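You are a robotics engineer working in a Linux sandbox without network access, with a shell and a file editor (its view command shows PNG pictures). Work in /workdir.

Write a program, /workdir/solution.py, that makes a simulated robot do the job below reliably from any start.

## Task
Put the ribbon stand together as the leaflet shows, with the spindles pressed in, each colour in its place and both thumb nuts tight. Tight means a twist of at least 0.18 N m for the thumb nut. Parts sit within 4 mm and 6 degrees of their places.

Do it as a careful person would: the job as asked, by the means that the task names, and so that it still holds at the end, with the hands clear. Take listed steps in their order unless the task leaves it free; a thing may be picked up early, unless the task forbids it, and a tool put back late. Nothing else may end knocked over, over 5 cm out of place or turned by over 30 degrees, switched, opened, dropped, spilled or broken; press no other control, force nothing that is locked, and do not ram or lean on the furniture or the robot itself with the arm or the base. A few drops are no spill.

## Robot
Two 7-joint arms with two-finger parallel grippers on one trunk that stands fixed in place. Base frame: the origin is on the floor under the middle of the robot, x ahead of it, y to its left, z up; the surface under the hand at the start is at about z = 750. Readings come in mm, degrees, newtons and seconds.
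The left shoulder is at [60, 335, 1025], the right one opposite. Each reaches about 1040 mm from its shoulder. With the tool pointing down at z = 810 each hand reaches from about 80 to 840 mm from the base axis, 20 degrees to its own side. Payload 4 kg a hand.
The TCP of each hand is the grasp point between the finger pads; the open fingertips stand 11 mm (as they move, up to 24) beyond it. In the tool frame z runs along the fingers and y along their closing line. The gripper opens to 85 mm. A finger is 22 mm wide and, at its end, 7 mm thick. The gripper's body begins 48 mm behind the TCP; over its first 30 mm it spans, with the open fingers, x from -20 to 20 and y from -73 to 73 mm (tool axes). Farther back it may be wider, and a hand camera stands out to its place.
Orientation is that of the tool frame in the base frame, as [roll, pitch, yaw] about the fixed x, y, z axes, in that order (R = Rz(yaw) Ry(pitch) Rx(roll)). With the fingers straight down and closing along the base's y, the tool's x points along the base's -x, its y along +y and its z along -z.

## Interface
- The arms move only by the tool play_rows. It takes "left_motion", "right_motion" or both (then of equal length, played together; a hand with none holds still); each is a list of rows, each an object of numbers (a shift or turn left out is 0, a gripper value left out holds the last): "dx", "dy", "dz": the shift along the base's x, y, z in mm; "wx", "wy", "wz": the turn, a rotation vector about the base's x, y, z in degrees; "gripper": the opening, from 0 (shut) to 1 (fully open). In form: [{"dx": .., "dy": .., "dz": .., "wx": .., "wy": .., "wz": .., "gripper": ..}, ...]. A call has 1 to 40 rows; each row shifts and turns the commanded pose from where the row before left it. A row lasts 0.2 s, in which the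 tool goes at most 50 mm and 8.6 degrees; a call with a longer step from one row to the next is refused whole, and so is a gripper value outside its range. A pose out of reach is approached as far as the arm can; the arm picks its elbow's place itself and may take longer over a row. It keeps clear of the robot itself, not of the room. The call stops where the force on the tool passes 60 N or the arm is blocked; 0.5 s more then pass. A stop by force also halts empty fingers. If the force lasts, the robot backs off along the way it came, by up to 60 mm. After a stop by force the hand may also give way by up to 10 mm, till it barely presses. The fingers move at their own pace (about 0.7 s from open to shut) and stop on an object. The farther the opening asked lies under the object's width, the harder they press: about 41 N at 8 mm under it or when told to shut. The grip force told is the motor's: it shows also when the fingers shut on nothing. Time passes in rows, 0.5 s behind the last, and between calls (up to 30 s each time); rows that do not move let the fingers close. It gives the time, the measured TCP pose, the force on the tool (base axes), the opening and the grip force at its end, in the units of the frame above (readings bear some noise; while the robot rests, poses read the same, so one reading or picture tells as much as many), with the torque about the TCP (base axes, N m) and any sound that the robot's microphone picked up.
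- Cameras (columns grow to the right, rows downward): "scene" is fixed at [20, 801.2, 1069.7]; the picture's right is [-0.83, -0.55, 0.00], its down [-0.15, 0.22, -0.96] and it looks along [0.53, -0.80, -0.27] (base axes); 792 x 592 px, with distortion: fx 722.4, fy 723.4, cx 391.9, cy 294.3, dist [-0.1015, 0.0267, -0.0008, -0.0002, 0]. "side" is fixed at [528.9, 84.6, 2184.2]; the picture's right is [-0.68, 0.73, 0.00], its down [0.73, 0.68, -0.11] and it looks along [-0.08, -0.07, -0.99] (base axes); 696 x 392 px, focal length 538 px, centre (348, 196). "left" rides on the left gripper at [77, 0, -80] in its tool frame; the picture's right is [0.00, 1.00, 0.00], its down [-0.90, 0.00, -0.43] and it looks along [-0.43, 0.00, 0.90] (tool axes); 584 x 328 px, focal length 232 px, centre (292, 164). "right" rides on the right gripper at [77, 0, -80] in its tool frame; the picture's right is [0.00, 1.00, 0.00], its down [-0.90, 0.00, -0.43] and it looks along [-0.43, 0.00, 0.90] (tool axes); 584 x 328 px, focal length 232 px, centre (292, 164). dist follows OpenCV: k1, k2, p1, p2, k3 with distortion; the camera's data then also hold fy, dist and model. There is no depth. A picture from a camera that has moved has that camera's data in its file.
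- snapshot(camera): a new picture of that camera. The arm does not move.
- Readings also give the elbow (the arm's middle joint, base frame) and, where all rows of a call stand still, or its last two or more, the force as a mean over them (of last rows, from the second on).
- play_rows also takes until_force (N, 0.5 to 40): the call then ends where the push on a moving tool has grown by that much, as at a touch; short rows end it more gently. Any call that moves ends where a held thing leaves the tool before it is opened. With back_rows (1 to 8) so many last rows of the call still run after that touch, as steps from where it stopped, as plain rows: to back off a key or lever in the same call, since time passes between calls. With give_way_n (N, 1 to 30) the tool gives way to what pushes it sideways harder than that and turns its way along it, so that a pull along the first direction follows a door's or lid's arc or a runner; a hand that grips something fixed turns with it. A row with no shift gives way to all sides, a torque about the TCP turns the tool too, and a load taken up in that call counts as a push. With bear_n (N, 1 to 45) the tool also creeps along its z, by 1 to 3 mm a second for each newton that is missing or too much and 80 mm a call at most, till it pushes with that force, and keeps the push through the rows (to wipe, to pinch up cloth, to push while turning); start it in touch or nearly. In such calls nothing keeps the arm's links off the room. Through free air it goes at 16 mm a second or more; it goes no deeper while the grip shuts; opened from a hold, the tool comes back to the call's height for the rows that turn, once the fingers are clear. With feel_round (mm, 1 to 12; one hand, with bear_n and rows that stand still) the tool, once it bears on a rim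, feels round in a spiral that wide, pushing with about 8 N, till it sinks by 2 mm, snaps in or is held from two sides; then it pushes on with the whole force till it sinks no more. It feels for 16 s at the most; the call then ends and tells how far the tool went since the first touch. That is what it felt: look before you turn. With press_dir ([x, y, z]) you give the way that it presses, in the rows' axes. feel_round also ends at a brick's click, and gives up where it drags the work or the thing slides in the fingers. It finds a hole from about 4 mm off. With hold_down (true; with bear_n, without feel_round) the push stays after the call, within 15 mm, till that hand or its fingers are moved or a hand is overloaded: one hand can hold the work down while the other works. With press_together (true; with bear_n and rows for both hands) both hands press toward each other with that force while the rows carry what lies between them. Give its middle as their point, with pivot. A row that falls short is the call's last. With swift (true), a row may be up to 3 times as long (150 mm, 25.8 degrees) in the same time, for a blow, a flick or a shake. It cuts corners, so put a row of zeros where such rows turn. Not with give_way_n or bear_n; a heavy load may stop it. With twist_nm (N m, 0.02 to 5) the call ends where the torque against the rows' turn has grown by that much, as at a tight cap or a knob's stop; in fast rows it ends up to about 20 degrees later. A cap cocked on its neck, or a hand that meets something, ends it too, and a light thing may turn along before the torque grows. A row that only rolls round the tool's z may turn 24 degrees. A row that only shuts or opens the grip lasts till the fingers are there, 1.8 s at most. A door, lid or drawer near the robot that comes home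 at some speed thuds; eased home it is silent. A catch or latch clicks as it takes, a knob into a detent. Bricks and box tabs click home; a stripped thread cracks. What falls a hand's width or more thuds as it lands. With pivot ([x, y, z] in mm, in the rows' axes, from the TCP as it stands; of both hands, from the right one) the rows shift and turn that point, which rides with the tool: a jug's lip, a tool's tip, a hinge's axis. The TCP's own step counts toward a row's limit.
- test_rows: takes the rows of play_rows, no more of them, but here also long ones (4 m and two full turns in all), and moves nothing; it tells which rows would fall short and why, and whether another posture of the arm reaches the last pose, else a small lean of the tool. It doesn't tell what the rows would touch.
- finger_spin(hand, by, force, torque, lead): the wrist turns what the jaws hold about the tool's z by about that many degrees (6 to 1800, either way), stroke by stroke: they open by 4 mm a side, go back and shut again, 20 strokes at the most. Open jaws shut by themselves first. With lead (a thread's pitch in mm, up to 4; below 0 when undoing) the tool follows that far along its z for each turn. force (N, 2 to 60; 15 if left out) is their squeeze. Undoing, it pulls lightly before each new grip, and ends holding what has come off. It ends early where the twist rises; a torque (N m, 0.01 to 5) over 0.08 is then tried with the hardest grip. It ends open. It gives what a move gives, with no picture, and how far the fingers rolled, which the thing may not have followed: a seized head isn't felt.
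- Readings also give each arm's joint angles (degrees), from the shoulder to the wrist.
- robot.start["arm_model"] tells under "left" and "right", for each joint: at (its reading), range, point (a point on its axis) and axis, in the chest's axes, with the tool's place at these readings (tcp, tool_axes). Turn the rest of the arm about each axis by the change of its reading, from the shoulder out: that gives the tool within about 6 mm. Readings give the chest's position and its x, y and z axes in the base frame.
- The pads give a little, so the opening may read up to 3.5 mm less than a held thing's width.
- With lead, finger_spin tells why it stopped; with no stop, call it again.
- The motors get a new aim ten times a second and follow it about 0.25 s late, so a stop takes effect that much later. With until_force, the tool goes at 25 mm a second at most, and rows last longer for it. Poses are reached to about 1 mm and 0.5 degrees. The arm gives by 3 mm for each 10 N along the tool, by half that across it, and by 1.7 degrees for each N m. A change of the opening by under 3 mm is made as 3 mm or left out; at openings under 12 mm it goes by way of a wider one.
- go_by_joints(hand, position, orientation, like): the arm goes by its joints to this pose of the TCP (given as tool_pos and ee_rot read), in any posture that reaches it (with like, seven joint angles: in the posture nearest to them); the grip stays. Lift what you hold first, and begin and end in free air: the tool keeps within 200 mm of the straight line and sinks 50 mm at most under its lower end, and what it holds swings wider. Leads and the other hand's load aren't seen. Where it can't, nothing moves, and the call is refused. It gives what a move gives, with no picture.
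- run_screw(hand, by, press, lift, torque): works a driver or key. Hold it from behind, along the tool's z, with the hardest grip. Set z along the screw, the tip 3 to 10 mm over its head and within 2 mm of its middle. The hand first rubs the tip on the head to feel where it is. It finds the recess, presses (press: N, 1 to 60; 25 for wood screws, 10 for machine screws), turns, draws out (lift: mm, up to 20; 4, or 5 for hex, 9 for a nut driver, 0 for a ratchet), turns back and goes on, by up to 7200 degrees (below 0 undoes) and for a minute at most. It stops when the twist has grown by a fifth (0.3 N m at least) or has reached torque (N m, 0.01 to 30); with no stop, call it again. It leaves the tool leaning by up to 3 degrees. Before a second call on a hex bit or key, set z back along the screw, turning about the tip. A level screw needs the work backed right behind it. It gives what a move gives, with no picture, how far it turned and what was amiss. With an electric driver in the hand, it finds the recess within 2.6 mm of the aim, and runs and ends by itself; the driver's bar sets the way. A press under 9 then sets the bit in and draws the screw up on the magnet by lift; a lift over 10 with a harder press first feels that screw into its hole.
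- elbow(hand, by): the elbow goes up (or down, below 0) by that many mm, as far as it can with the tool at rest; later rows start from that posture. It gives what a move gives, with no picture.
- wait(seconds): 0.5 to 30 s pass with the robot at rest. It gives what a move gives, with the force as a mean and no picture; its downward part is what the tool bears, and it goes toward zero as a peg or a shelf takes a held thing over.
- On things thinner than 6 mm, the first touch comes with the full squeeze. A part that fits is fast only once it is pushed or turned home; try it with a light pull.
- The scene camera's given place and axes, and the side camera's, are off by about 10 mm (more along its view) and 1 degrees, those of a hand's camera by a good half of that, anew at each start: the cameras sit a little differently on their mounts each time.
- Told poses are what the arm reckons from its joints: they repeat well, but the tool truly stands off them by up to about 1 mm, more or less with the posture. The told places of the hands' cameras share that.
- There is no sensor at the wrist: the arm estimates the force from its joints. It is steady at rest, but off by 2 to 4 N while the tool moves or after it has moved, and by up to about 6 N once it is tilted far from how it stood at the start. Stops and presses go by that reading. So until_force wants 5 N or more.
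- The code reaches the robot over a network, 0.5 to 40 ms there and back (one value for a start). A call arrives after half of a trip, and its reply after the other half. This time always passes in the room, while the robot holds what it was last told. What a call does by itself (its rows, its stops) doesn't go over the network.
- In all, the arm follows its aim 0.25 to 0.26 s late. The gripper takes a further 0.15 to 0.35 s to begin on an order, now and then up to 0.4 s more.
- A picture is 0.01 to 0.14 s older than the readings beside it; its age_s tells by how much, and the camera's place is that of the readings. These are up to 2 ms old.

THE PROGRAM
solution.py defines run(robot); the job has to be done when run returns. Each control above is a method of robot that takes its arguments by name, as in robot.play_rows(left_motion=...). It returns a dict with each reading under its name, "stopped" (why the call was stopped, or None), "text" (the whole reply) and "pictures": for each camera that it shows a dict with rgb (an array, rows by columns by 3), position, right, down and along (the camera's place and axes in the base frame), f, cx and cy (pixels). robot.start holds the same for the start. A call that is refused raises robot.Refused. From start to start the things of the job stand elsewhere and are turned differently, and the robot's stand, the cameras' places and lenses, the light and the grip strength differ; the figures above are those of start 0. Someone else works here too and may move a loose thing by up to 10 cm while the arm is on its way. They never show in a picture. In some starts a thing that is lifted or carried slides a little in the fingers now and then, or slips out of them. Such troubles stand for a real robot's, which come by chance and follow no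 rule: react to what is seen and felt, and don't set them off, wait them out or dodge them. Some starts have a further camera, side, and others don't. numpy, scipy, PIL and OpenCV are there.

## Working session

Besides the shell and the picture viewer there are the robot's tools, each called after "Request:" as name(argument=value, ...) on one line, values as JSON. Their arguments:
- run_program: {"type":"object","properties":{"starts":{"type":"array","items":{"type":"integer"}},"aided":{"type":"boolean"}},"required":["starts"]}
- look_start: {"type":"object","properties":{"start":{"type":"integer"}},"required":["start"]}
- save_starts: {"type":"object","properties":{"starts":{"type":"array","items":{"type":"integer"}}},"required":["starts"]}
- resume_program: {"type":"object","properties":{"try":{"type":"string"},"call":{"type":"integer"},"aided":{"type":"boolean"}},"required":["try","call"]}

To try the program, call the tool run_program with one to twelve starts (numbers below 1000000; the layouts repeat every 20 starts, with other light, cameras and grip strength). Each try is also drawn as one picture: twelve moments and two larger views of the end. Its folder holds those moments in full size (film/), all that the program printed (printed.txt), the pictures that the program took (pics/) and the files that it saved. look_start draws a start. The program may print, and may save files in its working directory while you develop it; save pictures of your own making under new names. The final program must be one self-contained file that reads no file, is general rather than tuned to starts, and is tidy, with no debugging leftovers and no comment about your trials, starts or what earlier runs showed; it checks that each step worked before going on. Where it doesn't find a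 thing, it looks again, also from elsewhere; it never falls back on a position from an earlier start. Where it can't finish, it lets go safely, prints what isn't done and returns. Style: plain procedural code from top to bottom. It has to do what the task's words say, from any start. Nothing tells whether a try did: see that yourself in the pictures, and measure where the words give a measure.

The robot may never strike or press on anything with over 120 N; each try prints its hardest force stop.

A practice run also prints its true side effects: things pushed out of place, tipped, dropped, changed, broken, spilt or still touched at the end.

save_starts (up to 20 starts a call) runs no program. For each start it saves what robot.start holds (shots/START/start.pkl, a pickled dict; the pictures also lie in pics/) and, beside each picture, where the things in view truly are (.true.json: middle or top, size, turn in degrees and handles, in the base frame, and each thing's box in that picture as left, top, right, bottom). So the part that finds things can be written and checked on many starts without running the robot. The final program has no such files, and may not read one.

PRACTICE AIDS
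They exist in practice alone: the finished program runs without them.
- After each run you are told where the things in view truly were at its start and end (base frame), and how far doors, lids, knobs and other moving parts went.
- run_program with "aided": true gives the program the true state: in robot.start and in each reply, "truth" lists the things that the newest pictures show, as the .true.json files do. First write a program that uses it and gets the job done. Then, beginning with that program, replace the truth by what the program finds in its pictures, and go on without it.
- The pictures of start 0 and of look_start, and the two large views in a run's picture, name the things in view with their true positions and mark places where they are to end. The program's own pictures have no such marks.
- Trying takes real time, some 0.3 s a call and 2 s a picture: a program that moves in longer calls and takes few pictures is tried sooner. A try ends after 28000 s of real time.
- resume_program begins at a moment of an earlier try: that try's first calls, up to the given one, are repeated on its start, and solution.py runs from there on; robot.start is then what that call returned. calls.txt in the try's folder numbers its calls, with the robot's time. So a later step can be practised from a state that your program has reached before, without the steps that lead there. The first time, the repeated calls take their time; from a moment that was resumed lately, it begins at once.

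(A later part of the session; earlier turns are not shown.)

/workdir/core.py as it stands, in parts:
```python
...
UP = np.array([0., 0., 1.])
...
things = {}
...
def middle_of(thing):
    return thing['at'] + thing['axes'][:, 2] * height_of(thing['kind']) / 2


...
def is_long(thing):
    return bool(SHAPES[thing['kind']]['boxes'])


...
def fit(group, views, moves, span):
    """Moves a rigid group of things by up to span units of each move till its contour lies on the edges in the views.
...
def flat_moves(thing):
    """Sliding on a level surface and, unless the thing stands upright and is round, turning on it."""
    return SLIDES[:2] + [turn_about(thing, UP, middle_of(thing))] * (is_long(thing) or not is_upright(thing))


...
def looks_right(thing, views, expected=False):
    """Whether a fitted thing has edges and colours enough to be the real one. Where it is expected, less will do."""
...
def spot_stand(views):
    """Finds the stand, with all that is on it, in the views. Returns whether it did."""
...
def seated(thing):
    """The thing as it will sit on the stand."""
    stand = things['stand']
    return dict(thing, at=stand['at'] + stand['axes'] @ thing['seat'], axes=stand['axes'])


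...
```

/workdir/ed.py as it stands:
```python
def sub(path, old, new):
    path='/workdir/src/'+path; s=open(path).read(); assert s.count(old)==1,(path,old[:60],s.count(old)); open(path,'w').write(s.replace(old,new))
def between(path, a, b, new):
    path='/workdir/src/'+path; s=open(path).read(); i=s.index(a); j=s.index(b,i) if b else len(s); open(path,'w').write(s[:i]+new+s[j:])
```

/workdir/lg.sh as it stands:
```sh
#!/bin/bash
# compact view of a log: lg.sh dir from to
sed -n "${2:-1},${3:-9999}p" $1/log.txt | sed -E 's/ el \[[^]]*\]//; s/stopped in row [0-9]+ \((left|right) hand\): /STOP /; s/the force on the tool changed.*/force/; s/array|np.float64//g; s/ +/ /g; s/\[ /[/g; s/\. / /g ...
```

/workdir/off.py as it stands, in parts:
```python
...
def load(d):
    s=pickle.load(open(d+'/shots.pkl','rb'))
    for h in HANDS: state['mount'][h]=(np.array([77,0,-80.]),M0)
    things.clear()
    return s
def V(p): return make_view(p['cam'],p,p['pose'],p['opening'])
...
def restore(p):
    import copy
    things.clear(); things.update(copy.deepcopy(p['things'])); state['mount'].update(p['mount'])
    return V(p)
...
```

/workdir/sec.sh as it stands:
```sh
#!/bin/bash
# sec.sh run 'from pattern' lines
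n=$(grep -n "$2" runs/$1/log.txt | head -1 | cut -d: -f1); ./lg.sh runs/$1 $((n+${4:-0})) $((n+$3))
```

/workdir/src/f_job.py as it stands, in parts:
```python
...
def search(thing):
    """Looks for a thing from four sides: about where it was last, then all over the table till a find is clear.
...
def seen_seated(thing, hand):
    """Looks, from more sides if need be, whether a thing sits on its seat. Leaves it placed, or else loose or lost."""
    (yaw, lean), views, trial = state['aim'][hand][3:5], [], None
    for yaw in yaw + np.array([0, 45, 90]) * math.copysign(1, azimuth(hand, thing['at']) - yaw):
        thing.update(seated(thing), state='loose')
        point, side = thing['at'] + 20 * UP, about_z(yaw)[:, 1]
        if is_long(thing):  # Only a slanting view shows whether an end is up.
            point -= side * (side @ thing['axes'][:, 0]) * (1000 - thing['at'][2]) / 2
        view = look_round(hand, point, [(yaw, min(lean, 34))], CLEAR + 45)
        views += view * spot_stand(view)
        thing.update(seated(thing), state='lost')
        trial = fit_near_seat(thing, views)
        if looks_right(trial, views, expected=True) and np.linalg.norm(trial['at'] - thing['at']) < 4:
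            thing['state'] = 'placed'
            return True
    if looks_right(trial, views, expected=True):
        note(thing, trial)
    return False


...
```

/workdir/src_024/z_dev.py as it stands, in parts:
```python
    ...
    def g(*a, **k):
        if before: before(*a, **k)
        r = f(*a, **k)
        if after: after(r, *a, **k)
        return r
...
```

```bash
cd /workdir && W=200 ./sec.sh 027_start239 'TRIAL -1.0 False' 60 | grep -v "move\|fingers"; echo; W=190 ./sec.sh 027_start224 'TRIAL 1.3' 400 | grep -v "look_round\|fingers\|fallen\|move . \[[^]]* 9[45][04] " | head -120
```

```text
 279.4 TRIAL -1.0 False
 279.4 PLAN guide {'hand': 'left', 'offset': -41, 'lean': 0, 'room': 16, 'take': ([572.8, 190.7, 823.7, -90.1, 0 , 0 ]), 'rise': (0.0), 'cost': (1.80746434862859), 'goal': None, 'leave': ([572.8, 190.
 281.2 look 42 l take
 281.2 spot guide True [572.9 150.8 770.5] q0.69 q0.69 n278 vs truth [-0.1 0.8 -0.5] tilt 0
 283.9 look 43 l take
 283.9 spot guide True [573.2 150.3 770.5] q0.71 q0.71 n157 vs truth [0.2 0.3 -0.5] tilt 0
 289.1 TAKE guide held
 292.7 look 44 l line_up
 292.7 stand True [614.6 150 750 ] -0.15 q0.85 n167 vs truth [-0.4 0 0.5] tilt 0
 296.6 look 45 l line_up
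 296.6 stand True [615.1 149.8 750 ] -0.16 q0.93 n113 vs truth [0.1 -0.2 0.5] tilt 0
 302.0 INSERT True
 305.2 PLACE guide placed True
 306.9 look 46 l look_round
 306.9 stand True [614.5 149.4 750 ] -0.16 q0.88 n197 vs truth [-0.5 -0.6 0.5] tilt 0
 309.2 look 47 l look_round
 309.2 stand True [615.3 150 750 ] -0.18 q0.80 n294 vs truth [0.3 0 0.5] tilt 0
 311.7 look 48 l look_round
 311.7 stand True [615.3 149.6 750 ] -0.16 q0.79 n350 vs truth [0.3 -0.4 0.5] tilt 0
 311.7 SEATED guide False lost q0.49 n813 vs truth [2.3 -1.3 -7.5] tilt 4
 311.7 SEARCH guide
 314.9 look 49 l look_round
 316.9 look 50 l look_round
 320.2 look 51 l look_round
 322.1 look 52 l look_round
 322.1 fallen guide []
 331.2 look 53 l look_round
 333.2 look 54 l look_round
 336.5 look 55 l look_round
 338.4 look 56 l look_round
 338.4 fallen guide []
 347.5 look 57 l look_round

 174.9 TRIAL 1.3 True
 174.9 PLAN guide {'hand': 'left', 'offset': -41, 'lean': 0, 'room': 16, 'take': ([500.8, 84.5, 823.7, 0.7, 0 , 0 ]), 'rise': (0.0), 'cost': (0.9785614114833238), 'goal': None, 'leave': ([50
 176.9 move l [538.1 74.5 934 0.7 0 0 ] err [0.5 0.1 0 -0.1 0 0 ] F [-1.1, -1.7, -0.9] o 44.1 
 176.9 look 27 l take
 176.9 spot guide True [541.7 85.3 770.5] q0.79 q0.79 n248 vs truth [-0.3 0.3 -0.5] tilt 0
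 178.1 move l [500.7 84.9 929 0.6 0 0 ] err [-0.4 -0.1 -0.4 -0 0.1 0 ] F [-0.5, 0.2, -1.3] o 24.2 
 179.6 move l [500.7 84.9 852.5 0.6 0 0 ] err [-0.6 0.1 0 -0 0 0.1] F [0.1, -0.2, -0.6] o 24.2 
 179.6 look 28 l take
 179.6 spot guide True [541.5 85.4 770.5] q0.73 q0.73 n196 vs truth [-0.5 0.4 -0.5] tilt 0
 180.5 move l [500.5 85 846.5 0.6 0 0 ] err [-0 0.1 0.4 -0 0 0.1] F [-1.2, 0.9, -0.1] o 24.2 
 182.2 move l [500.5 85 823.7 0.6 0 0 ] err [1.1 0.2 0.1 -0 0.1 0.1] F [-1.5, 0.3, 0.1] o 24.2 8 
 184.8 move l [500.5 85 845.7 0.6 0 0 ] err [0.1 0.4 -0.4 -0 -0.3 -0.2] F [-1.7, 0.0, -2.0] o 0.0 STOP the held thing left the tool; the commanded pose is now the measured one
 184.8 TAKE guide lost
 186.3 move l [500.6 85.4 927 0.6 -0.3 -0.2] err [-0.3 -0.2 0.2 -0.1 0 0.1] F [-1.4, -0.2, -1.4] o 0.0 
 188.0 stand True [541.2 126.9 750 ] 90.71 q0.85 n203 vs truth [-0.8 -0.1 0.5] tilt 0
 188.0 SEATED guide True placed q0.79 n217 vs truth [-0.3 -0.1 -0.5] tilt 0
 188.0 TRIAL -1.3 True
 188.0 PLAN guide {'hand': 'left', 'offset': -41, 'lean': 0, 'room': 16, 'take': ([500.7, 84.4, 823.7, 0.7, 0 , 0 ]), 'rise': (0.0), 'cost': (0.9784575269399655), 'goal': None, 'leave': ([50
 190.0 move l [538 74.4 934 0.7 0 0 ] err [0.3 -0 0 -0.1 0.1 -0.2] F [-0.6, 0.8, -1.2] o 44.1 
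 190.0 look 30 l take
 190.0 spot guide True [542 85.3 770.5] q0.76 q0.76 n281 vs truth [0 0.3 -0.5] tilt 0
 191.2 move l [501 84.9 929 0.6 0 0 ] err [-0.3 0.2 0.5 0.1 0.1 0.2] F [-1.3, 0.3, 0.1] o 24.2 
 192.8 move l [501 84.9 852.5 0.6 0 0 ] err [0.2 -0.2 -0.4 0.1 -0 -0.1] F [-1.5, -1.4, 0.5] o 24.2 
 192.8 look 31 l take
 192.8 spot guide True [541.8 85.3 770.5] q0.75 q0.75 n195 vs truth [-0.2 0.3 -0.5] tilt 0
 193.7 move l [500.8 84.8 846.5 0.7 0 0 ] err [-0.3 -0.3 0.3 0 -0 -0.1] F [-0.5, -0.8, 0.2] o 24.2 
 195.6 move l [500.8 84.8 823.7 0.7 0 0 ] err [0.6 -0.1 -0.2 0 0.1 -0.1] F [-0.7, -0.4, -1.0] o 24.2 8 
 198.0 move l [500.8 84.8 845.7 0.7 0 0 ] err [0 -0.2 -0.3 0 -0.1 0.3] F [-1.5, -0.3, -2.0] o 8.2 
 198.0 TAKE guide held
 199.2 move l [500.8 84.7 972.3 0.7 -0 0.1] err [-0.9 0.1 -46 0 0.1 0.1] F [-0.3, -0.3, -1.9] o 0.0 STOP the held thing left the tool; the commanded pose is now the measured one
 201.1 move l [501.4 82.9 951.9 -0.6 0.1 0 ] err [0.3 0.2 0.4 -0 0.1 -0.2] F [-0.6, 0.5, 0.2] o 0.0 
 201.8 move l [501.5 83 952.1 -0.6 0.1 -0.1] err [0.2 0.1 0.3 -0 0.1 -0.1] F [-0.6, 0.5, 0.1] o 0.0 
 201.8 PLACE guide lost True
 203.5 stand True [541.5 127 750 ] 90.7 q0.84 n194 vs truth [-0.5 -0 0.5] tilt 0
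 205.9 stand True [541.2 127.6 750 ] 90.73 q0.83 n349 vs truth [-0.8 0.6 0.5] tilt 0
 208.4 stand True [541.4 127.5 750 ] 90.75 q0.84 n366 vs truth [-0.6 0.5 0.5] tilt 0
 208.4 SEATED guide False loose q0.43 n742 vs truth [24.9 2 -5.3] tilt 4
 208.4 PLAN guide {'hand': 'left', 'offset': 41, 'lean': 5.518397953734006, 'room': 16, 'take': ([596.6, 85.2, 821.5, 0.4, 0 , 0 ]), 'rise': (0.0), 'cost': (1.438048417796359), 'goal': None,
 212.8 move l [545.4 74.6 934 0.4 0 0 ] err [1.1 -0.2 0.4 -0 -0.2 -0.2] F [-1.4, 0.4, -0.6] o 44.1 
 212.8 look 35 l take
 212.8 spot guide True [546.8 83.6 772.8] q0.64 q0.64 n237 vs truth [23.7 0.4 -5.3] tilt 4
 214.2 move l [595.4 83.3 929 -0 0 0 ] err [-0.3 0.6 0.1 -0.1 0.1 -0.1] F [-1.6, -0.3, -0.2] o 24.2 
 217.4 move l [595.4 83.3 865.2 -0 0 0 ] err [0.2 -0.2 0.1 -0.1 0.2 -0.1] F [-1.0, -0.8, 0.3] o 24.2 12 
 217.4 look 36 l take
 217.4 spot guide True [546.6 83.4 772.8] q0.53 q0.53 n452 vs truth [23.5 0.2 -5.3] tilt 4
 218.4 move l [595.2 83 859.2 -0.1 0 0 ] err [0.3 -0 -0 0 0.2 -0.1] F [-1.2, -0.4, -0.4] o 24.2 
 220.7 move l [595.2 83 821.5 -0.1 0 0 ] err [0.3 -0 0.1 0 -0.2 0.2] F [-0.8, -0.7, -0.2] o 24.2 8 
 223.2 move l [595.2 83 843.5 -0.1 0 0 ] err [-0.1 -0 0.1 0 -0.1 0.2] F [-1.2, 0.3, -2.0] o 8.2 
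 223.2 TAKE guide held
 225.1 move l [595.1 83 978.2 -0.1 -0 0.1] err [-0.1 -0.3 -0 -0.1 -0.2 0.1] F [-0.6, 0.5, -2.3] o 8.2 
 226.8 move l [586.1 87.5 952.3 -0.5 5.3 0 ] err [-0.2 0.2 0.1 -0 -0.2 0.1] F [-1.1, -0.8, -0.8] o 8.2 
 226.8 look 37 l line_up
 226.8 stand True [541.5 127.4 750 ] 90.73 q0.88 n191 vs truth [-0.5 0.4 0.5] tilt 0
 228.8 move l [582.2 87.3 874.3 -0.6 5.3 0 ] err [0.2 0.5 -0.4 -0 -0.2 0.1] F [-1.4, -0.2, -1.0] o 8.2 
 230.5 move l [582.2 87.3 849.3 -0.6 5.3 0 ] err [0.4 -0.1 -0.1 0 -0 -0.3] F [-0.6, -1.7, -0.9] o 8.2 9 
 230.5 look 38 l line_up
 230.5 stand True [541.4 127.3 750 ] 90.72 q0.85 n194 vs truth [-0.6 0.3 0.5] tilt 0
 231.6 move l [582 87.2 849.3 -0.6 5.3 0 ] err [-0.2 -0.3 -0.1 -0 -0.1 0.2] F [-0.3, -0.6, -1.9] o 8.2 
 232.7 move l [582 87.2 841.3 -0.6 5.3 0 ] err [-0.2 -0.2 -0.2 -0 -0.1 0.2] F [-1.0, 0.1, -1.4] o 8.2 9 
 234.0 move l [582 87.2 829.3 -0.6 5.3 0 ] err [-0.2 0.4 0.6 0.1 -0.1 -0.2] F [-1.0, 0.7, 0.5] o 8.2 7 
 235.9 move l [591.9 87.5 829.6 -0.6 5.3 -0.1] err [-0 -0.5 -0.1 0 0 -0.1] F [-1.5, -0.5, -0.4] o 8.2 9 
 235.9 INSERT True
 238.2 move l [591.9 86.7 829.6 0.2 5.3 -0.1] err [0.2 -0.6 -0.1 0 0.1 -0.1] F [-1.4, 0.9, -0.3] o 16.0 
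 241.7 move l [592 88.2 829.6 -1.4 5.3 -0.1] err [0.4 0.2 -0.6 0.1 0.2 -0.1] F [-0.3, -0.6, -0.8] o 16.0 
 245.6 move l [592 88.2 929 -1.4 5.3 -0.1] err [0 -0.1 0 0.1 0.2 -0.1] F [-0.8, 0.7, -2.1] o 16.0 
 245.6 PLACE guide placed True
 247.3 stand True [541.4 127.1 750 ] 90.71 q0.91 n194 vs truth [-0.6 0.1 0.5] tilt 0
 249.7 stand True [541.2 127.5 750 ] 90.7 q0.86 n348 vs truth [-0.8 0.5 0.5] tilt 0
 252.2 stand True [541.5 127.4 750 ] 90.72 q0.84 n371 vs truth [-0.5 0.4 0.5] tilt 0
 252.2 SEATED guide False lost q0.42 n829 vs truth [18 -2.6 -8.5] tilt 4
 252.2 SEARCH guide
 358.2 PLAN guide {'hand': 'left', 'offset': 41, 'lean': 0, 'room': 16, 'take': ([579.7, 82.3, 823.7, 1.8, 0 , 0 ]), 'rise': (0.0), 'cost': (0.9946981984108376), 'goal': None, 'leave': ([583
 365.0 move l [535.2 70.5 934 1.8 0 0 ] err [0.8 0.1 -0.1 -0 -0.1 -0.2] F [-0.3, -1.5, -1.9] o 44.1 
 365.0 look 70 l take
 365.0 spot guide False [538.7 81.1 770.5] q0.52 q0.31 n287 vs truth [14.7 -6.9 -8.5] tilt 4
 365.0 TAKE guide lost
 368.6 stand True [541.6 127.2 750 ] 90.71 q0.89 n204 vs truth [-0.4 0.2 0.5] tilt 0
 371.0 stand True [541 127.5 750 ] 90.71 q0.86 n346 vs truth [-1 0.5 0.5] tilt 0
 373.6 stand True [541.1 127.8 750 ] 90.7 q0.87 n355 vs truth [-0.9 0.8 0.5] tilt 0
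 373.6 SEATED guide False loose q0.41 n824 vs truth [25.6 -0.3 -0.2] tilt 4
 373.6 PLAN guide {'hand': 'right', 'offset': -41, 'lean': 5.964471202639085, 'room': 16, 'take': ([515.1, 87.7, 835.7, -0.6, 0.1, 0 ]), 'rise': (0.0), 'cost': (1.666757434541257), 'goal': N
 382.6 move r [543.8 86.5 934 -0.6 0.1 0 ] err [0.9 0.1 -0.1 -0 -0.1 -0.2] F [-0.9, -0.8, 0.1] o 43.7 
 382.6 look 74 r take
 382.6 spot guide True [547.7 89.8 778.9] q0.56 q0.56 n261 vs truth [25.7 1.4 -0.2] tilt 4
 383.8 move r [515.2 89.7 929 -1 0.1 0 ] err [-0 0.1 0.2 -0.1 -0.1 -0.1] F [-1.0, -1.0, 0.6] o 23.8 
 386.8 move r [515.2 89.7 872.1 -1 0.1 0 ] err [0.2 -0.2 -0.5 -0.2 -0.2 -0.2] F [-0.6, -0.9, -0.2] o 23.8 12 
 386.8 look 75 r take
 386.8 spot guide True [547.7 90 778.9] q0.55 q0.55 n467 vs truth [25.8 1.5 -0.2] tilt 4
 387.8 move r [515.3 89.8 866.1 -1 0.1 0 ] err [0.1 -0.1 0.1 -0.2 -0.2 -0.2] F [-0.8, -1.9, 0.1] o 23.8 
 389.9 move r [515.3 89.8 835.7 -1 0.1 0 ] err [0.3 0.3 0.5 0.1 -0.1 0.1] F [-1.2, -1.6, 0.0] o 23.8 8 
 392.3 move r [515.3 89.8 857.7 -1 0.1 0 ] err [0.3 0.1 0.7 0.1 -0.1 0.1] F [-1.5, -0.8, -2.4] o 8.2 
 392.3 TAKE guide held
 394.2 move r [515.4 89.9 987.6 -1 0 0 ] err [0.6 0.1 0.2 0.2 -0 0.1] F [-1.1, -0.6, 0.6] o 8.2 
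 395.9 move r [503.9 85.4 952.8 0.7 5.9 -0 ] err [-0.5 0.2 -0.5 -0 0.1 -0.1] F [0.2, -1.3, -0.6] o 8.2 
 395.9 look 76 r line_up
 395.9 stand True [540.4 127.6 750 ] 90.7 q0.90 n135 vs truth [-1.6 0.6 0.5] tilt 0
 397.9 move r [507.2 85.1 874.8 0.7 5.9 0 ] err [-0.4 -0.2 -0.1 -0 0.1 -0 ] F [-0.3, -1.3, -1.3] o 8.2 
 399.7 move r [507.2 85.1 849.8 0.7 5.9 0 ] err [-0 0.2 0 -0 0.1 -0.1] F [0.3, -0.7, -0.1] o 8.2 9 
 399.7 look 77 r line_up
 399.7 stand True [540.7 128.7 750 ] 90.71 q0.93 n112 vs truth [-1.3 1.7 0.5] tilt 0
 400.6 move r [507.5 86.2 849.8 0.7 5.9 0 ] err [-0.1 0.4 -0.1 -0.1 -0.1 0.4] F [0.4, -1.5, -1.5] o 8.2 
 401.8 move r [507.5 86.2 841.8 0.7 5.9 0 ] err [0.2 -0.3 0.7 -0 -0.1 0 ] F [-0.2, -1.2, -0.1] o 8.2 9 
 403.1 move r [507.5 86.2 829.8 0.7 5.9 0 ] err [0.7 -0.1 6.4 -0 0.1 -0.1] F [-1.3, -2.2, 0.4] o 8.2 7 STOP force
 404.0 move r [508.2 86.1 839.2 0.7 6 -0.1] err [0.1 0 0.1 0 -0 0.1] F [-1.9, -1.7, -1.4] o 8.2 
 405.7 move r [507.5 86.2 832.2 0.7 5.9 0 ] err [0.9 -0 4.1 -0 0.1 0 ] F [-1.5, -2.3, 0.3] o 8.2 7 STOP force
 422.8 bear r 9 {'feel_round': 3} None [508 83 834.5 1.2 6.2 0.5] the right tool went since the first touch: [-0.7, -3.3, -1.6]
 422.8 INSERT False
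 424.5 move r [508 83 929 1.2 6.2 0.5] err [-3.5 -1.5 -5.8 0.4 -0.3 -0.5] F [-1.0, -1.4, -0.4] o 8.2 
 424.5 PLACE guide held True
 425.6 move r [504.5 81.5 972.8 1.6 5.9 -0 ] err [0.9 -0.1 0.2 0 -0.1 0 ] F [-1.8, -0.8, -1.2] o 8.2 
 427.4 move r [503.5 86.2 952.8 0.7 5.9 0 ] err [0.2 0.9 0.6 -0.1 0 0.1] F [-0.6, -0.5, 0.2] o 8.2 
 427.4 look 78 r line_up
 427.4 inhand guide True shift [-2.5 -0.7 -0.3] tilt 0.1 q0.44 n94 vs truth [23.9 1.2 2.6] tilt 4
 427.4 stand True [540.6 128.3 750 ] 90.71 q0.92 n168 vs truth [-1.4 1.3 0.5] tilt 0
 429.8 move r [509.8 85.2 874.8 0.9 5.9 0 ] err [-0 0.2 -0.3 0.2 0 0.1] F [-0.7, -0.8, -0.7] o 8.2 
 431.5 move r [509.8 85.2 849.8 0.9 5.9 0 ] err [0.1 -0.3 -0.3 0.1 0 -0 ] F [-0.1, -1.6, -0.6] o 8.2 9 
 431.5 look 79 r line_up
 431.5 inhand guide True shift [-0 -0.6 -0 ] tilt 0.0 q0.37 n89 vs truth [24.1 1.8 1.7] tilt 4
 431.5 stand True [540.5 128.1 750 ] 90.7 q0.92 n116 vs truth [-1.5 1.1 0.5] tilt 0
 432.9 move r [509.8 84.3 849.7 1 5.9 0 ] err [0.4 -0.1 0.1 0 0.1 0.1] F [-0.3, -0.7, -0.7] o 8.2 
```

```bash
cd /workdir && W=200 ./sec.sh 027_start239 'TRIAL -1.0 False' 200 | grep -v "move\|fingers" | tail -12; for s in 220 221 225 231 232 233; do echo $s; grep -E "SEATED guide False|SEARCH|spot guide False|TAKE guide lo|INSERT False" runs/027_start$s/log.txt | sed -E 's/ +/ /g' | cut -c1-120; done
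```

```text
 393.4 look 69 l look_round
 395.3 look 70 l look_round
 398.6 look 71 l look_round
 400.6 look 72 l look_round
 400.6 fallen guide []
 410.2 look 73 l look_round
 411.9 look 74 l look_round
 415.3 look 75 l look_round
 417.0 look 76 l look_round
 421.1 look 77 l look_round
 421.1 stand True [615.4 149.6 750 ] -0.13 q0.82 n282 vs truth [0.4 -0.4 0.5] tilt 0
 421.1 SEATED guide True placed q0.57 n249 vs truth [2.4 -1.3 -7.5] tilt 4
220
 286.9 SEATED guide False loose q0.75 n804 vs truth [-0.5 0.2 -0.8] tilt 5
 367.0 SEATED guide False loose q0.69 n795 vs truth [3.6 0.8 0.8] tilt 4
221
 211.1 SEATED guide False loose q0.73 n826 vs truth [-0. 0. -0.5] tilt 5
 313.2 SEATED guide False loose q0.76 n835 vs truth [ 0.5 -0.5 -0.8] tilt 4
 380.9 SEATED guide False loose q0.73 n835 vs truth [-0.5 0.2 -0.3] tilt 4
225
 265.8 SEATED guide False lost q0.37 n676 vs truth [-5.2 0.3 -7.5] tilt 4
 265.8 SEARCH guide
 443.2 SEATED guide False loose q0.66 n825 vs truth [0.2 0.2 0.3] tilt 4
 530.7 SEATED guide False lost q0.34 n753 vs truth [ 4.3 -0.8 -7.5] tilt 4
 530.7 SEARCH guide
 649.1 SEATED guide False loose q0.65 n799 vs truth [ 0.4 0.1 -1.7] tilt 4
231
 217.2 SEATED guide False loose q0.68 n814 vs truth [-0.3 0.2 -0.1] tilt 6
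 294.5 SEATED guide False lost q0.32 n655 vs truth [ 0.8 4.4 -7.1] tilt 4
 294.5 SEARCH guide
 403.0 SEATED guide False loose q0.74 n813 vs truth [ 0.3 -0.6 -2. ] tilt 4
 478.0 SEATED guide False lost q0.49 n821 vs truth [ 0.9 -2.7 -7.1] tilt 4
 478.0 SEARCH guide
 532.4 SEATED guide False loose q0.57 n806 vs truth [ 0.3 -1.1 -3.2] tilt 4
232
 325.5 SEATED guide False loose q0.61 n846 vs truth [0.4 0.1 0.2] tilt 4
233
 201.7 SEATED guide False lost q0.32 n574 vs truth [ 1.8 6.1 -7.5] tilt 4
 201.7 SEARCH guide
 431.6 SEATED guide False lost q0.35 n669 vs truth [ 1.1 3.1 -7.5] tilt 4
 431.6 SEARCH guide
 562.0 SEATED guide False loose q0.63 n808 vs truth [-1.5 0. 0.2] tilt 4
 629.8 SEATED guide False loose q0.60 n779 vs truth [-1.2 0.3 0. ] tilt 4
```

```bash
cd /workdir && for k in guide bar; do echo $k; grep -h "spot $k True" runs/02[046]_start*/log.txt | sed -E 's/.*\] q([0-9.]+) .*/\1/' | sort -n | tr '\n' ' '; echo; done
python3 - <<'EOF'
from ed import *
between('f_job.py', "def fit_near_seat", "def seen_seated", '''def perches(guide):
    """The ways in which the guide may rest with an end on top of its channel: tipped on a side wall, or slid over the end wall."""
    for end, (side, slide) in itertools.product((1, -1), [(1, 0), (-1, 0), (2, 0), (-2, 0)] + [(0, y) for y in range(4, 45, 8)]):
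        turn = Rotation.from_rotvec([3.6 * end, -3.7 * side * (abs(side) == 1), -.9 * side * end], degrees=True).as_matrix()
        yield dict(guide, at=guide['at'] + guide['axes'] @ [1.7 * side, slide * end, 7], axes=guide['axes'] @ turn)


def fit_near_seat(thing, views):
    """A copy of the thing, moved from its seat onto the edges in the views. A long one may also have an end up."""
    trials = [seated(thing)]
    across, along, _ = trials[0]['axes'].T
    lifts = [np.r_[along, 0, 0, 0] * 1.3, np.r_[UP, 0, 0, 0] * .8, np.r_[0, 0, 0, across] / 130]
    tips = [np.r_[across, 0, 0, 0], np.r_[0, 0, 0, UP] / 110, np.r_[0, 0, 0, along] / 40]
    if is_long(thing):
        fit(trials, views, lifts, 14)
    if thing['kind'] == 'guide':
        trials += perches(seated(thing))
        for trial in trials:
            fit([trial], views, flat_moves(trial), 4)
            fit([trial], views, lifts + tips, 0)
    for trial in trials:
        trial['quality'], trial['seen'] = fit([trial], views, flat_moves(trial), 1)
    return max(trials, key=weight)


''')
EOF
cat > t100.py <<'EOF'
from off import *
import glob,re,sys,time
def rel(t):
    st=things['stand']; s=seated(things['guide'])
    d=(t['at']-s['at'])@st['axes']; r=Rotation.from_matrix(st['axes'].T@t['axes']).as_rotvec(degrees=True)
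    return f"d {d.round(1)} rot {r.round(1)} q{t['quality']:.2f}"
def go(S,idx):
    restore(S[idx[-1]]); g=things['guide']
    views=[V(S[i]) for i in idx]
    g.update(seated(g),state='loose'); spot_stand(views[-1:]); g.update(seated(g),state='lost')
    t=fit_near_seat(g,views)
    tr=[x for x in S[idx[0]]['truth'] or [] if 'guide' in x['name']]
    err=(middle_of(t)-tr[0]['centre']) if tr else np.zeros(3)
    up=tr[0]['centre'][2]>793 if tr else idx[0]>73 and d.endswith('165')
    ok=looks_right(t,views,True); sat=ok and np.linalg.norm(t['at']-g['at'])<4
    flag='FALSEPOS' if sat and up else 'falseneg' if not sat and not up else 'unrec' if not ok else 'OFF' if np.abs(err).max()>3.5 else ''
    return flag,up,t['quality'],np.linalg.norm(t['at']-g['at']),f"{rel(t)} err {err.round(1)} {flag}"
res=[];t0=time.time();n=0
for d in sorted(glob.glob(sys.argv[1])):
    S=load(d); L=open(d+'/log.txt').read().split('\n')
    for k,l in enumerate(L):
        if 'SEATED guide' not in l: continue
        idx=[];j=k-1
        while re.search(r' (stand|look|move) ',L[j]):
            m=re.search(r'look (\d+) ',L[j])
            if m and ' stand ' in L[j+1]: idx=[int(m[1])]+idx
            elif m: break
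            j-=1
        for c in range(1,len(idx)+1):
            r=go(S,idx[:c]); res.append(r); n+=1
            if r[0]: print(d[5:],idx[:c],r[-1])
print(n,'cases',(time.time()-t0)/n,'s each')
for up in (False,True):
    R=[r for r in res if r[1]==up]
    if R: print('up' if up else 'seated',len(R),'q',np.percentile([r[2] for r in R],[0,10,50]),'|d|',np.percentile([r[3] for r in R],[0,50,100]))
EOF
./build.sh; export OMP_NUM_THREADS=1; (python3 t100.py 'runs/027_start*' > o1.txt &  python3 t100.py 'runs/02[046]_start*' > o2.txt; wait); cat o1.txt o2.txt
```

```text
guide
0.56 0.57 0.57 0.58 0.60 0.60 0.61 0.61 0.61 0.61 0.62 0.62 0.62 0.63 0.63 0.64 0.64 0.64 0.64 0.65 0.65 0.65 0.65 0.65 0.66 0.66 0.67 0.67 0.67 0.68 0.68 0.68 0.68 0.68 0.68 0.69 0.69 0.69 0.69 0.69 0.69 0.70 0.70 0.70 0.70 0.71 0.71 0.71 0.71 0.72 0.72 0.72 0.72 0.72 0.72 0.72 0.73 0.73 0.73 0.73 0.73 0.74 0.74 0.74 0.74 0.74 0.75 0.76 0.77 0.77 0.78 0.78 0.80 0.82 
bar
0.57 0.58 0.64 0.67 0.67 0.68 0.68 0.70 0.70 0.70 0.71 0.71 0.72 0.72 0.72 0.73 0.74 0.76 0.76 0.76 0.77 0.78 0.78 0.78 0.79 0.80 0.81 0.82 0.82 0.82 0.82 0.83 0.83 0.83 0.84 0.84 0.84 0.84 0.84 0.85 0.85 0.85 0.85 0.85 0.86 0.86 0.86 0.87 0.87 0.87 0.87 0.87 0.87 0.87 0.88 0.88 0.88 0.89 0.89 0.89 0.89 0.89 0.89 0.90 0.90 0.90 0.90 0.90 0.91 0.91 0.91 0.91 0.91 0.91 0.92 0.92 0.92 0.92 0.92 0.93 0.93 0.93 0.93 0.93 0.93 0.93 0.93 0.93 0.93 0.93 0.93 0.94 0.94 0.94 0.94 0.94 0.94 0.94 0.95 0.95 0.95 0.95 0.95 0.96 0.96 0.96 0.97 
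027_start220 [53, 54] d [2.3 0.1 8.2] rot [ 3.3 -0.9 -1.2] q0.75 err [3.7 1.3 0.7] OFF
027_start220 [53, 54, 55] d [1.6 0.3 8.3] rot [ 3.7 -0.7 -1. ] q0.69 err [3.6 0.8 0.7] OFF
125 cases 2.177666669845581 s each
seated 52 q [0.74 0.76 0.79] |d| [0.48 1.54 3.53]
up 73 q [0.61 0.67 0.75] |d| [ 5.6   7.92 29.36]
020_start131 [73] d [-1.1  1.7  4.7] rot [ 3.2 -0.4  1.2] q0.74 err [0. 0. 0.] falseneg
020_start133 [71] d [0.7 1.7 4.6] rot [4.1 0.1 0.4] q0.72 err [0. 0. 0.] falseneg
45 cases 1.9007081561618382 s each
seated 36 q [0.66 0.72 0.77] |d| [0.41 1.42 5.11]
up 9 q [0.59 0.64 0.68] |d| [5.91 7.32 7.85]
```

```bash
cd /workdir && python3 - <<'EOF'
from ed import *
sub('f_job.py', """        if looks_right(trial, views, expected=True) and np.linalg.norm(trial['at'] - thing['at']) < 4:
            thing['state'] = 'placed'
""", """        enough = len(views) > 1 or thing['kind'] != 'guide'
        if enough and looks_right(trial, views, expected=True) and np.linalg.norm(trial['at'] - thing['at']) < 4:
            thing['state'] = 'placed'
""")
EOF
python3 - <<'EOF'
import glob,re
for d in sorted(glob.glob('/workdir/runs/0[12]*_start*')):
    try: L=open(d+'/log.txt').read().split('\n'); src=open(d+'/solution.py').read()
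    except Exception as e: continue
    staged='experiment' in src or 'MISHAP' in src
    name=None;n=0
    for k,l in enumerate(L):
        m=re.search(r'PLAN (\w+)',l)
        if m: name=m[1]
        if 'TAKE' in l and 'held' in l: n+=1
        if 'held thing left' in l:
            m=re.search(r'(move|bear) . \[([^]]*)\].*?err \[([^]]*)\]',l)
            z=float(m[2].split()[2])+float(m[3].split()[2]) if m else 0
            print(d[14:],'staged' if staged else 'natural',name,'lift#',n,'z',round(z),'|',l[:8], '->', [x.strip()[:40] for x in open(d+'/printed.txt').read().split('\n') if x][:1])
EOF
```

```text
014_start51 natural nut lift# 16 z 918 |   866.2  -> ['Not done: nut 1, nut 2']
014_start51 natural nut lift# 16 z 918 |   875.7  -> ['Not done: nut 1, nut 2']
014_start51 natural nut lift# 16 z 917 |   884.2  -> ['Not done: nut 1, nut 2']
014_start51 natural nut lift# 16 z 918 |   892.3  -> ['Not done: nut 1, nut 2']
014_start51 natural nut lift# 16 z 918 |   901.9  -> ['Not done: nut 1, nut 2']
014_start51 natural nut lift# 16 z 918 |   910.6  -> ['Not done: nut 1, nut 2']
014_start51 natural nut lift# 16 z 918 |   919.2  -> ['Not done: nut 1, nut 2']
014_start51 natural nut lift# 16 z 918 |   928.0  -> ['Not done: nut 1, nut 2']
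014_start51 natural nut lift# 16 z 918 |   954.6  -> ['Not done: nut 1, nut 2']
014_start51 natural nut lift# 16 z 918 |   981.4  -> ['Not done: nut 1, nut 2']
014_start51 natural nut lift# 16 z 918 |   990.1  -> ['Not done: nut 1, nut 2']
014_start51 natural nut lift# 16 z 918 |   999.2  -> ['Not done: nut 1, nut 2']
014_start51 natural nut lift# 16 z 918 |  1008.1  -> ['Not done: nut 1, nut 2']
014_start51 natural nut lift# 16 z 918 |  1016.3  -> ['Not done: nut 1, nut 2']
014_start51 natural nut lift# 16 z 918 |  1024.4  -> ['Not done: nut 1, nut 2']
014_start51 natural nut lift# 16 z 918 |  1033.5  -> ['Not done: nut 1, nut 2']
014_start51 natural nut lift# 16 z 918 |  1042.2  -> ['Not done: nut 1, nut 2']
014_start51 natural nut lift# 16 z 918 |  1051.1  -> ['Not done: nut 1, nut 2']
014_start51 natural nut lift# 16 z 918 |  1059.9  -> ['Not done: nut 1, nut 2']
014_start51 natural nut lift# 16 z 918 |  1068.6  -> ['Not done: nut 1, nut 2']
014_start51 natural nut lift# 16 z 918 |  1077.2  -> ['Not done: nut 1, nut 2']
014_start51 natural nut lift# 16 z 918 |  1086.0  -> ['Not done: nut 1, nut 2']
014_start51 natural nut lift# 16 z 918 |  1094.6  -> ['Not done: nut 1, nut 2']
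014_start51 natural nut lift# 16 z 918 |  1103.5  -> ['Not done: nut 1, nut 2']
014_start51 natural nut lift# 16 z 918 |  1112.2  -> ['Not done: nut 1, nut 2']
014_start51 natural nut lift# 16 z 918 |  1121.1  -> ['Not done: nut 1, nut 2']
014_start51 natural nut lift# 16 z 918 |  1130.1  -> ['Not done: nut 1, nut 2']
014_start51 natural nut lift# 16 z 918 |  1139.0  -> ['Not done: nut 1, nut 2']
014_start51 natural nut lift# 16 z 917 |  1147.8  -> ['Not done: nut 1, nut 2']
014_start51 natural nut lift# 16 z 916 |  1156.9  -> ['Not done: nut 1, nut 2']
014_start51 natural nut lift# 16 z 918 |  1165.1  -> ['Not done: nut 1, nut 2']
014_start51 natural nut lift# 16 z 916 |  1174.7  -> ['Not done: nut 1, nut 2']
014_start51 natural nut lift# 16 z 916 |  1182.8  -> ['Not done: nut 1, nut 2']
014_start51 natural nut lift# 16 z 916 |  1191.7  -> ['Not done: nut 1, nut 2']
014_start51 natural nut lift# 16 z 916 |  1200.8  -> ['Not done: nut 1, nut 2']
014_start51 natural nut lift# 16 z 915 |  1208.9  -> ['Not done: nut 1, nut 2']
014_start51 natural nut lift# 16 z 915 |  1217.7  -> ['Not done: nut 1, nut 2']
014_start51 natural nut lift# 16 z 915 |  1226.3  -> ['Not done: nut 1, nut 2']
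014_start51 natural nut lift# 16 z 915 |  1234.8  -> ['Not done: nut 1, nut 2']
014_start51 natural nut lift# 16 z 915 |  1243.6  -> ['Not done: nut 1, nut 2']
014_start51 natural nut lift# 16 z 914 |  1252.6  -> ['Not done: nut 1, nut 2']
014_start51 natural nut lift# 16 z 915 |  1261.6  -> ['Not done: nut 1, nut 2']
014_start51 natural nut lift# 16 z 914 |  1270.2  -> ['Not done: nut 1, nut 2']
016_start73 staged guide lift# 6 z 911 |   241.9  -> ['guide(0, 0, 0):True/1/[-0.1  0.6 -0.5] t']
017_start112 natural spindle lift# 2 z 914 |   104.2  -> ['Not done: spindle 2, spindle 3, white, y']
018_start81 staged bar lift# 6 z 810 |   216.8  -> ['clock 231.8 pictures 44']
018_start82 staged guide lift# 5 z 829 |   211.6  -> ['clock 217.4 pictures 40']
019_start82 staged spindle lift# 2 z 807 |   142.5  -> ["[('spindle 1', 'placed', True), ('spindl"]
021_start80 staged spindle lift# 4 z 982 |   262.6  -> ["[('spindle 1', 'placed', True), ('spindl"]
021_start81 staged spindle lift# 4 z 858 |   228.7  -> ["[('spindle 1', 'placed', True), ('spindl"]
021_start82 staged spindle lift# 4 z 984 |   216.3  -> ["[('spindle 1', 'placed', True), ('spindl"]
021_start82 staged spindle lift# 6 z 969 |   320.1  -> ["[('spindle 1', 'placed', True), ('spindl"]
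021_start82 staged white lift# 11 z 942 |   745.6  -> ["[('spindle 1', 'placed', True), ('spindl"]
021_start88 staged spindle lift# 2 z 1014 |   242.6  -> ["[('spindle 1', 'placed', True), ('spindl"]
021_start88 staged spindle lift# 3 z 905 |   300.6  -> ["[('spindle 1', 'placed', True), ('spindl"]
023_start210 staged spindle lift# 2 z 888 |   116.6  -> ["[('spindle 1', 'placed', True), ('spindl"]
023_start211 staged spindle lift# 4 z 988 |   175.2  -> ["[('spindle 1', 'placed', True), ('spindl"]
023_start214 staged spindle lift# 6 z 847 |   319.3  -> ["[('spindle 1', 'placed', True), ('spindl"]
024_start157 natural white lift# 4 z 910 |   186.2  -> ['The ribbon stand is put together.']
024_start159 natural guide lift# 13 z 830 |   470.7  -> ['The ribbon stand is put together.']
027_start224 staged guide lift# 3 z 845 |   184.8  -> ['0:ok/1/-0.5] | 1.0:ok/1/-0.5] | -1.0:ok/']
027_start224 staged guide lift# 4 z 926 |   199.2  -> ['0:ok/1/-0.5] | 1.0:ok/1/-0.5] | -1.0:ok/']
```

```bash
cd /workdir && cat build.sh && ./build.sh final && python3 -c "import solution; print('ok')" && awk 'length>132' core.py | head; wc -l solution.py; diff -r src src_024 | head -200
```

```text
#!/bin/bash
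cd /workdir; cat src/[a-y]_*.py > core.py
if [ "$1" = dev ]; then cat core.py src/z_dev.py > solution.py; fi
if [ "$1" = final ]; then cp core.py solution.py; fi
ok
1654 solution.py
diff -r src/f_job.py src_024/f_job.py
138,141c138,141
<             tool = tool_axes(measured(hand))
<             centred = ((thing['at'] - measured(hand)[:3]) @ tool) * [1, 0, 1]
<             pinched = thing['axes'] @ (tool[:, 1] @ thing['axes'] * [1, not is_long(thing), 0])
<             squared = Rotation.align_vectors([tool[:, 1]], [pinched])[0].as_matrix() @ thing['axes']
---
>             now, axis = measured(hand), long_axis(thing)
>             tool = tool_axes(now)
>             centred = ((thing['at'] - now[:3]) @ tool) * [1, 0, 1]
>             squared = Rotation.align_vectors([axis - tool[:, 1] * (axis @ tool[:, 1])], [axis])[0].as_matrix() @ thing['axes']
256,265d255
< def coax_guide(guide, hand):
<     """Pinches the guide twice more, turned a little each way about its nearer end, so that the other end drops in too."""
<     pose = state['aim'][hand]
<     end = guide['at'] + toward_hand(guide, pose)[:3] * CHANNEL_YS[0]
<     for turn in (.8, -.8):
<         move(hand, [np.r_[end + about_z(turn) @ (pose[:3] - end), pose[3:] + [turn, 0, 0]]], trim=0)
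<         set_fingers(hand, 0)
<         set_fingers(hand, GRIPS['guide'][0] + NARROW_ROOM)
< 
< 
287,288d276
<         if thing['kind'] == 'guide':
<             coax_guide(thing, hand)
294,300d281
< def perches(guide):
<     """The ways in which the guide may rest with an end on top of its channel: tipped on a side wall, or slid over the end wall."""
<     for end, (side, slide) in itertools.product((1, -1), [(1, 0), (-1, 0), (2, 0), (-2, 0)] + [(0, y) for y in range(4, 45, 8)]):
<         turn = Rotation.from_rotvec([3.6 * end, -3.7 * side * (abs(side) == 1), -.9 * side * end], degrees=True).as_matrix()
<         yield dict(guide, at=guide['at'] + guide['axes'] @ [1.7 * side, slide * end, 7], axes=guide['axes'] @ turn)
< 
< 
303,306c284,285
<     trials = [seated(thing)]
<     across, along, _ = trials[0]['axes'].T
<     lifts = [np.r_[along, 0, 0, 0] * 1.3, np.r_[UP, 0, 0, 0] * .8, np.r_[0, 0, 0, across] / 130]
<     tips = [np.r_[across, 0, 0, 0], np.r_[0, 0, 0, UP] / 110, np.r_[0, 0, 0, along] / 40]
---
>     trial = seated(thing)
>     across, along, _ = trial['axes'].T
308,316c287,289
<         fit(trials, views, lifts, 14)
<     if thing['kind'] == 'guide':
<         trials += perches(seated(thing))
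<         for trial in trials:
<             fit([trial], views, flat_moves(trial), 4)
<             fit([trial], views, lifts + tips, 0)
<     for trial in trials:
<         trial['quality'], trial['seen'] = fit([trial], views, flat_moves(trial), 1)
<     return max(trials, key=weight)
---
>         fit([trial], views, [np.r_[along, 0, 0, 0] * 1.3, np.r_[UP, 0, 0, 0] * .8, np.r_[0, 0, 0, across] / 130], 14)
>     trial['quality'], trial['seen'] = fit([trial], views, flat_moves(trial), 1)
>     return trial
331,332c304
<         enough = len(views) > 1 or thing['kind'] != 'guide'
<         if enough and looks_right(trial, views, expected=True) and np.linalg.norm(trial['at'] - thing['at']) < 4:
---
>         if looks_right(trial, views, expected=True) and np.linalg.norm(trial['at'] - thing['at']) < 4:
```

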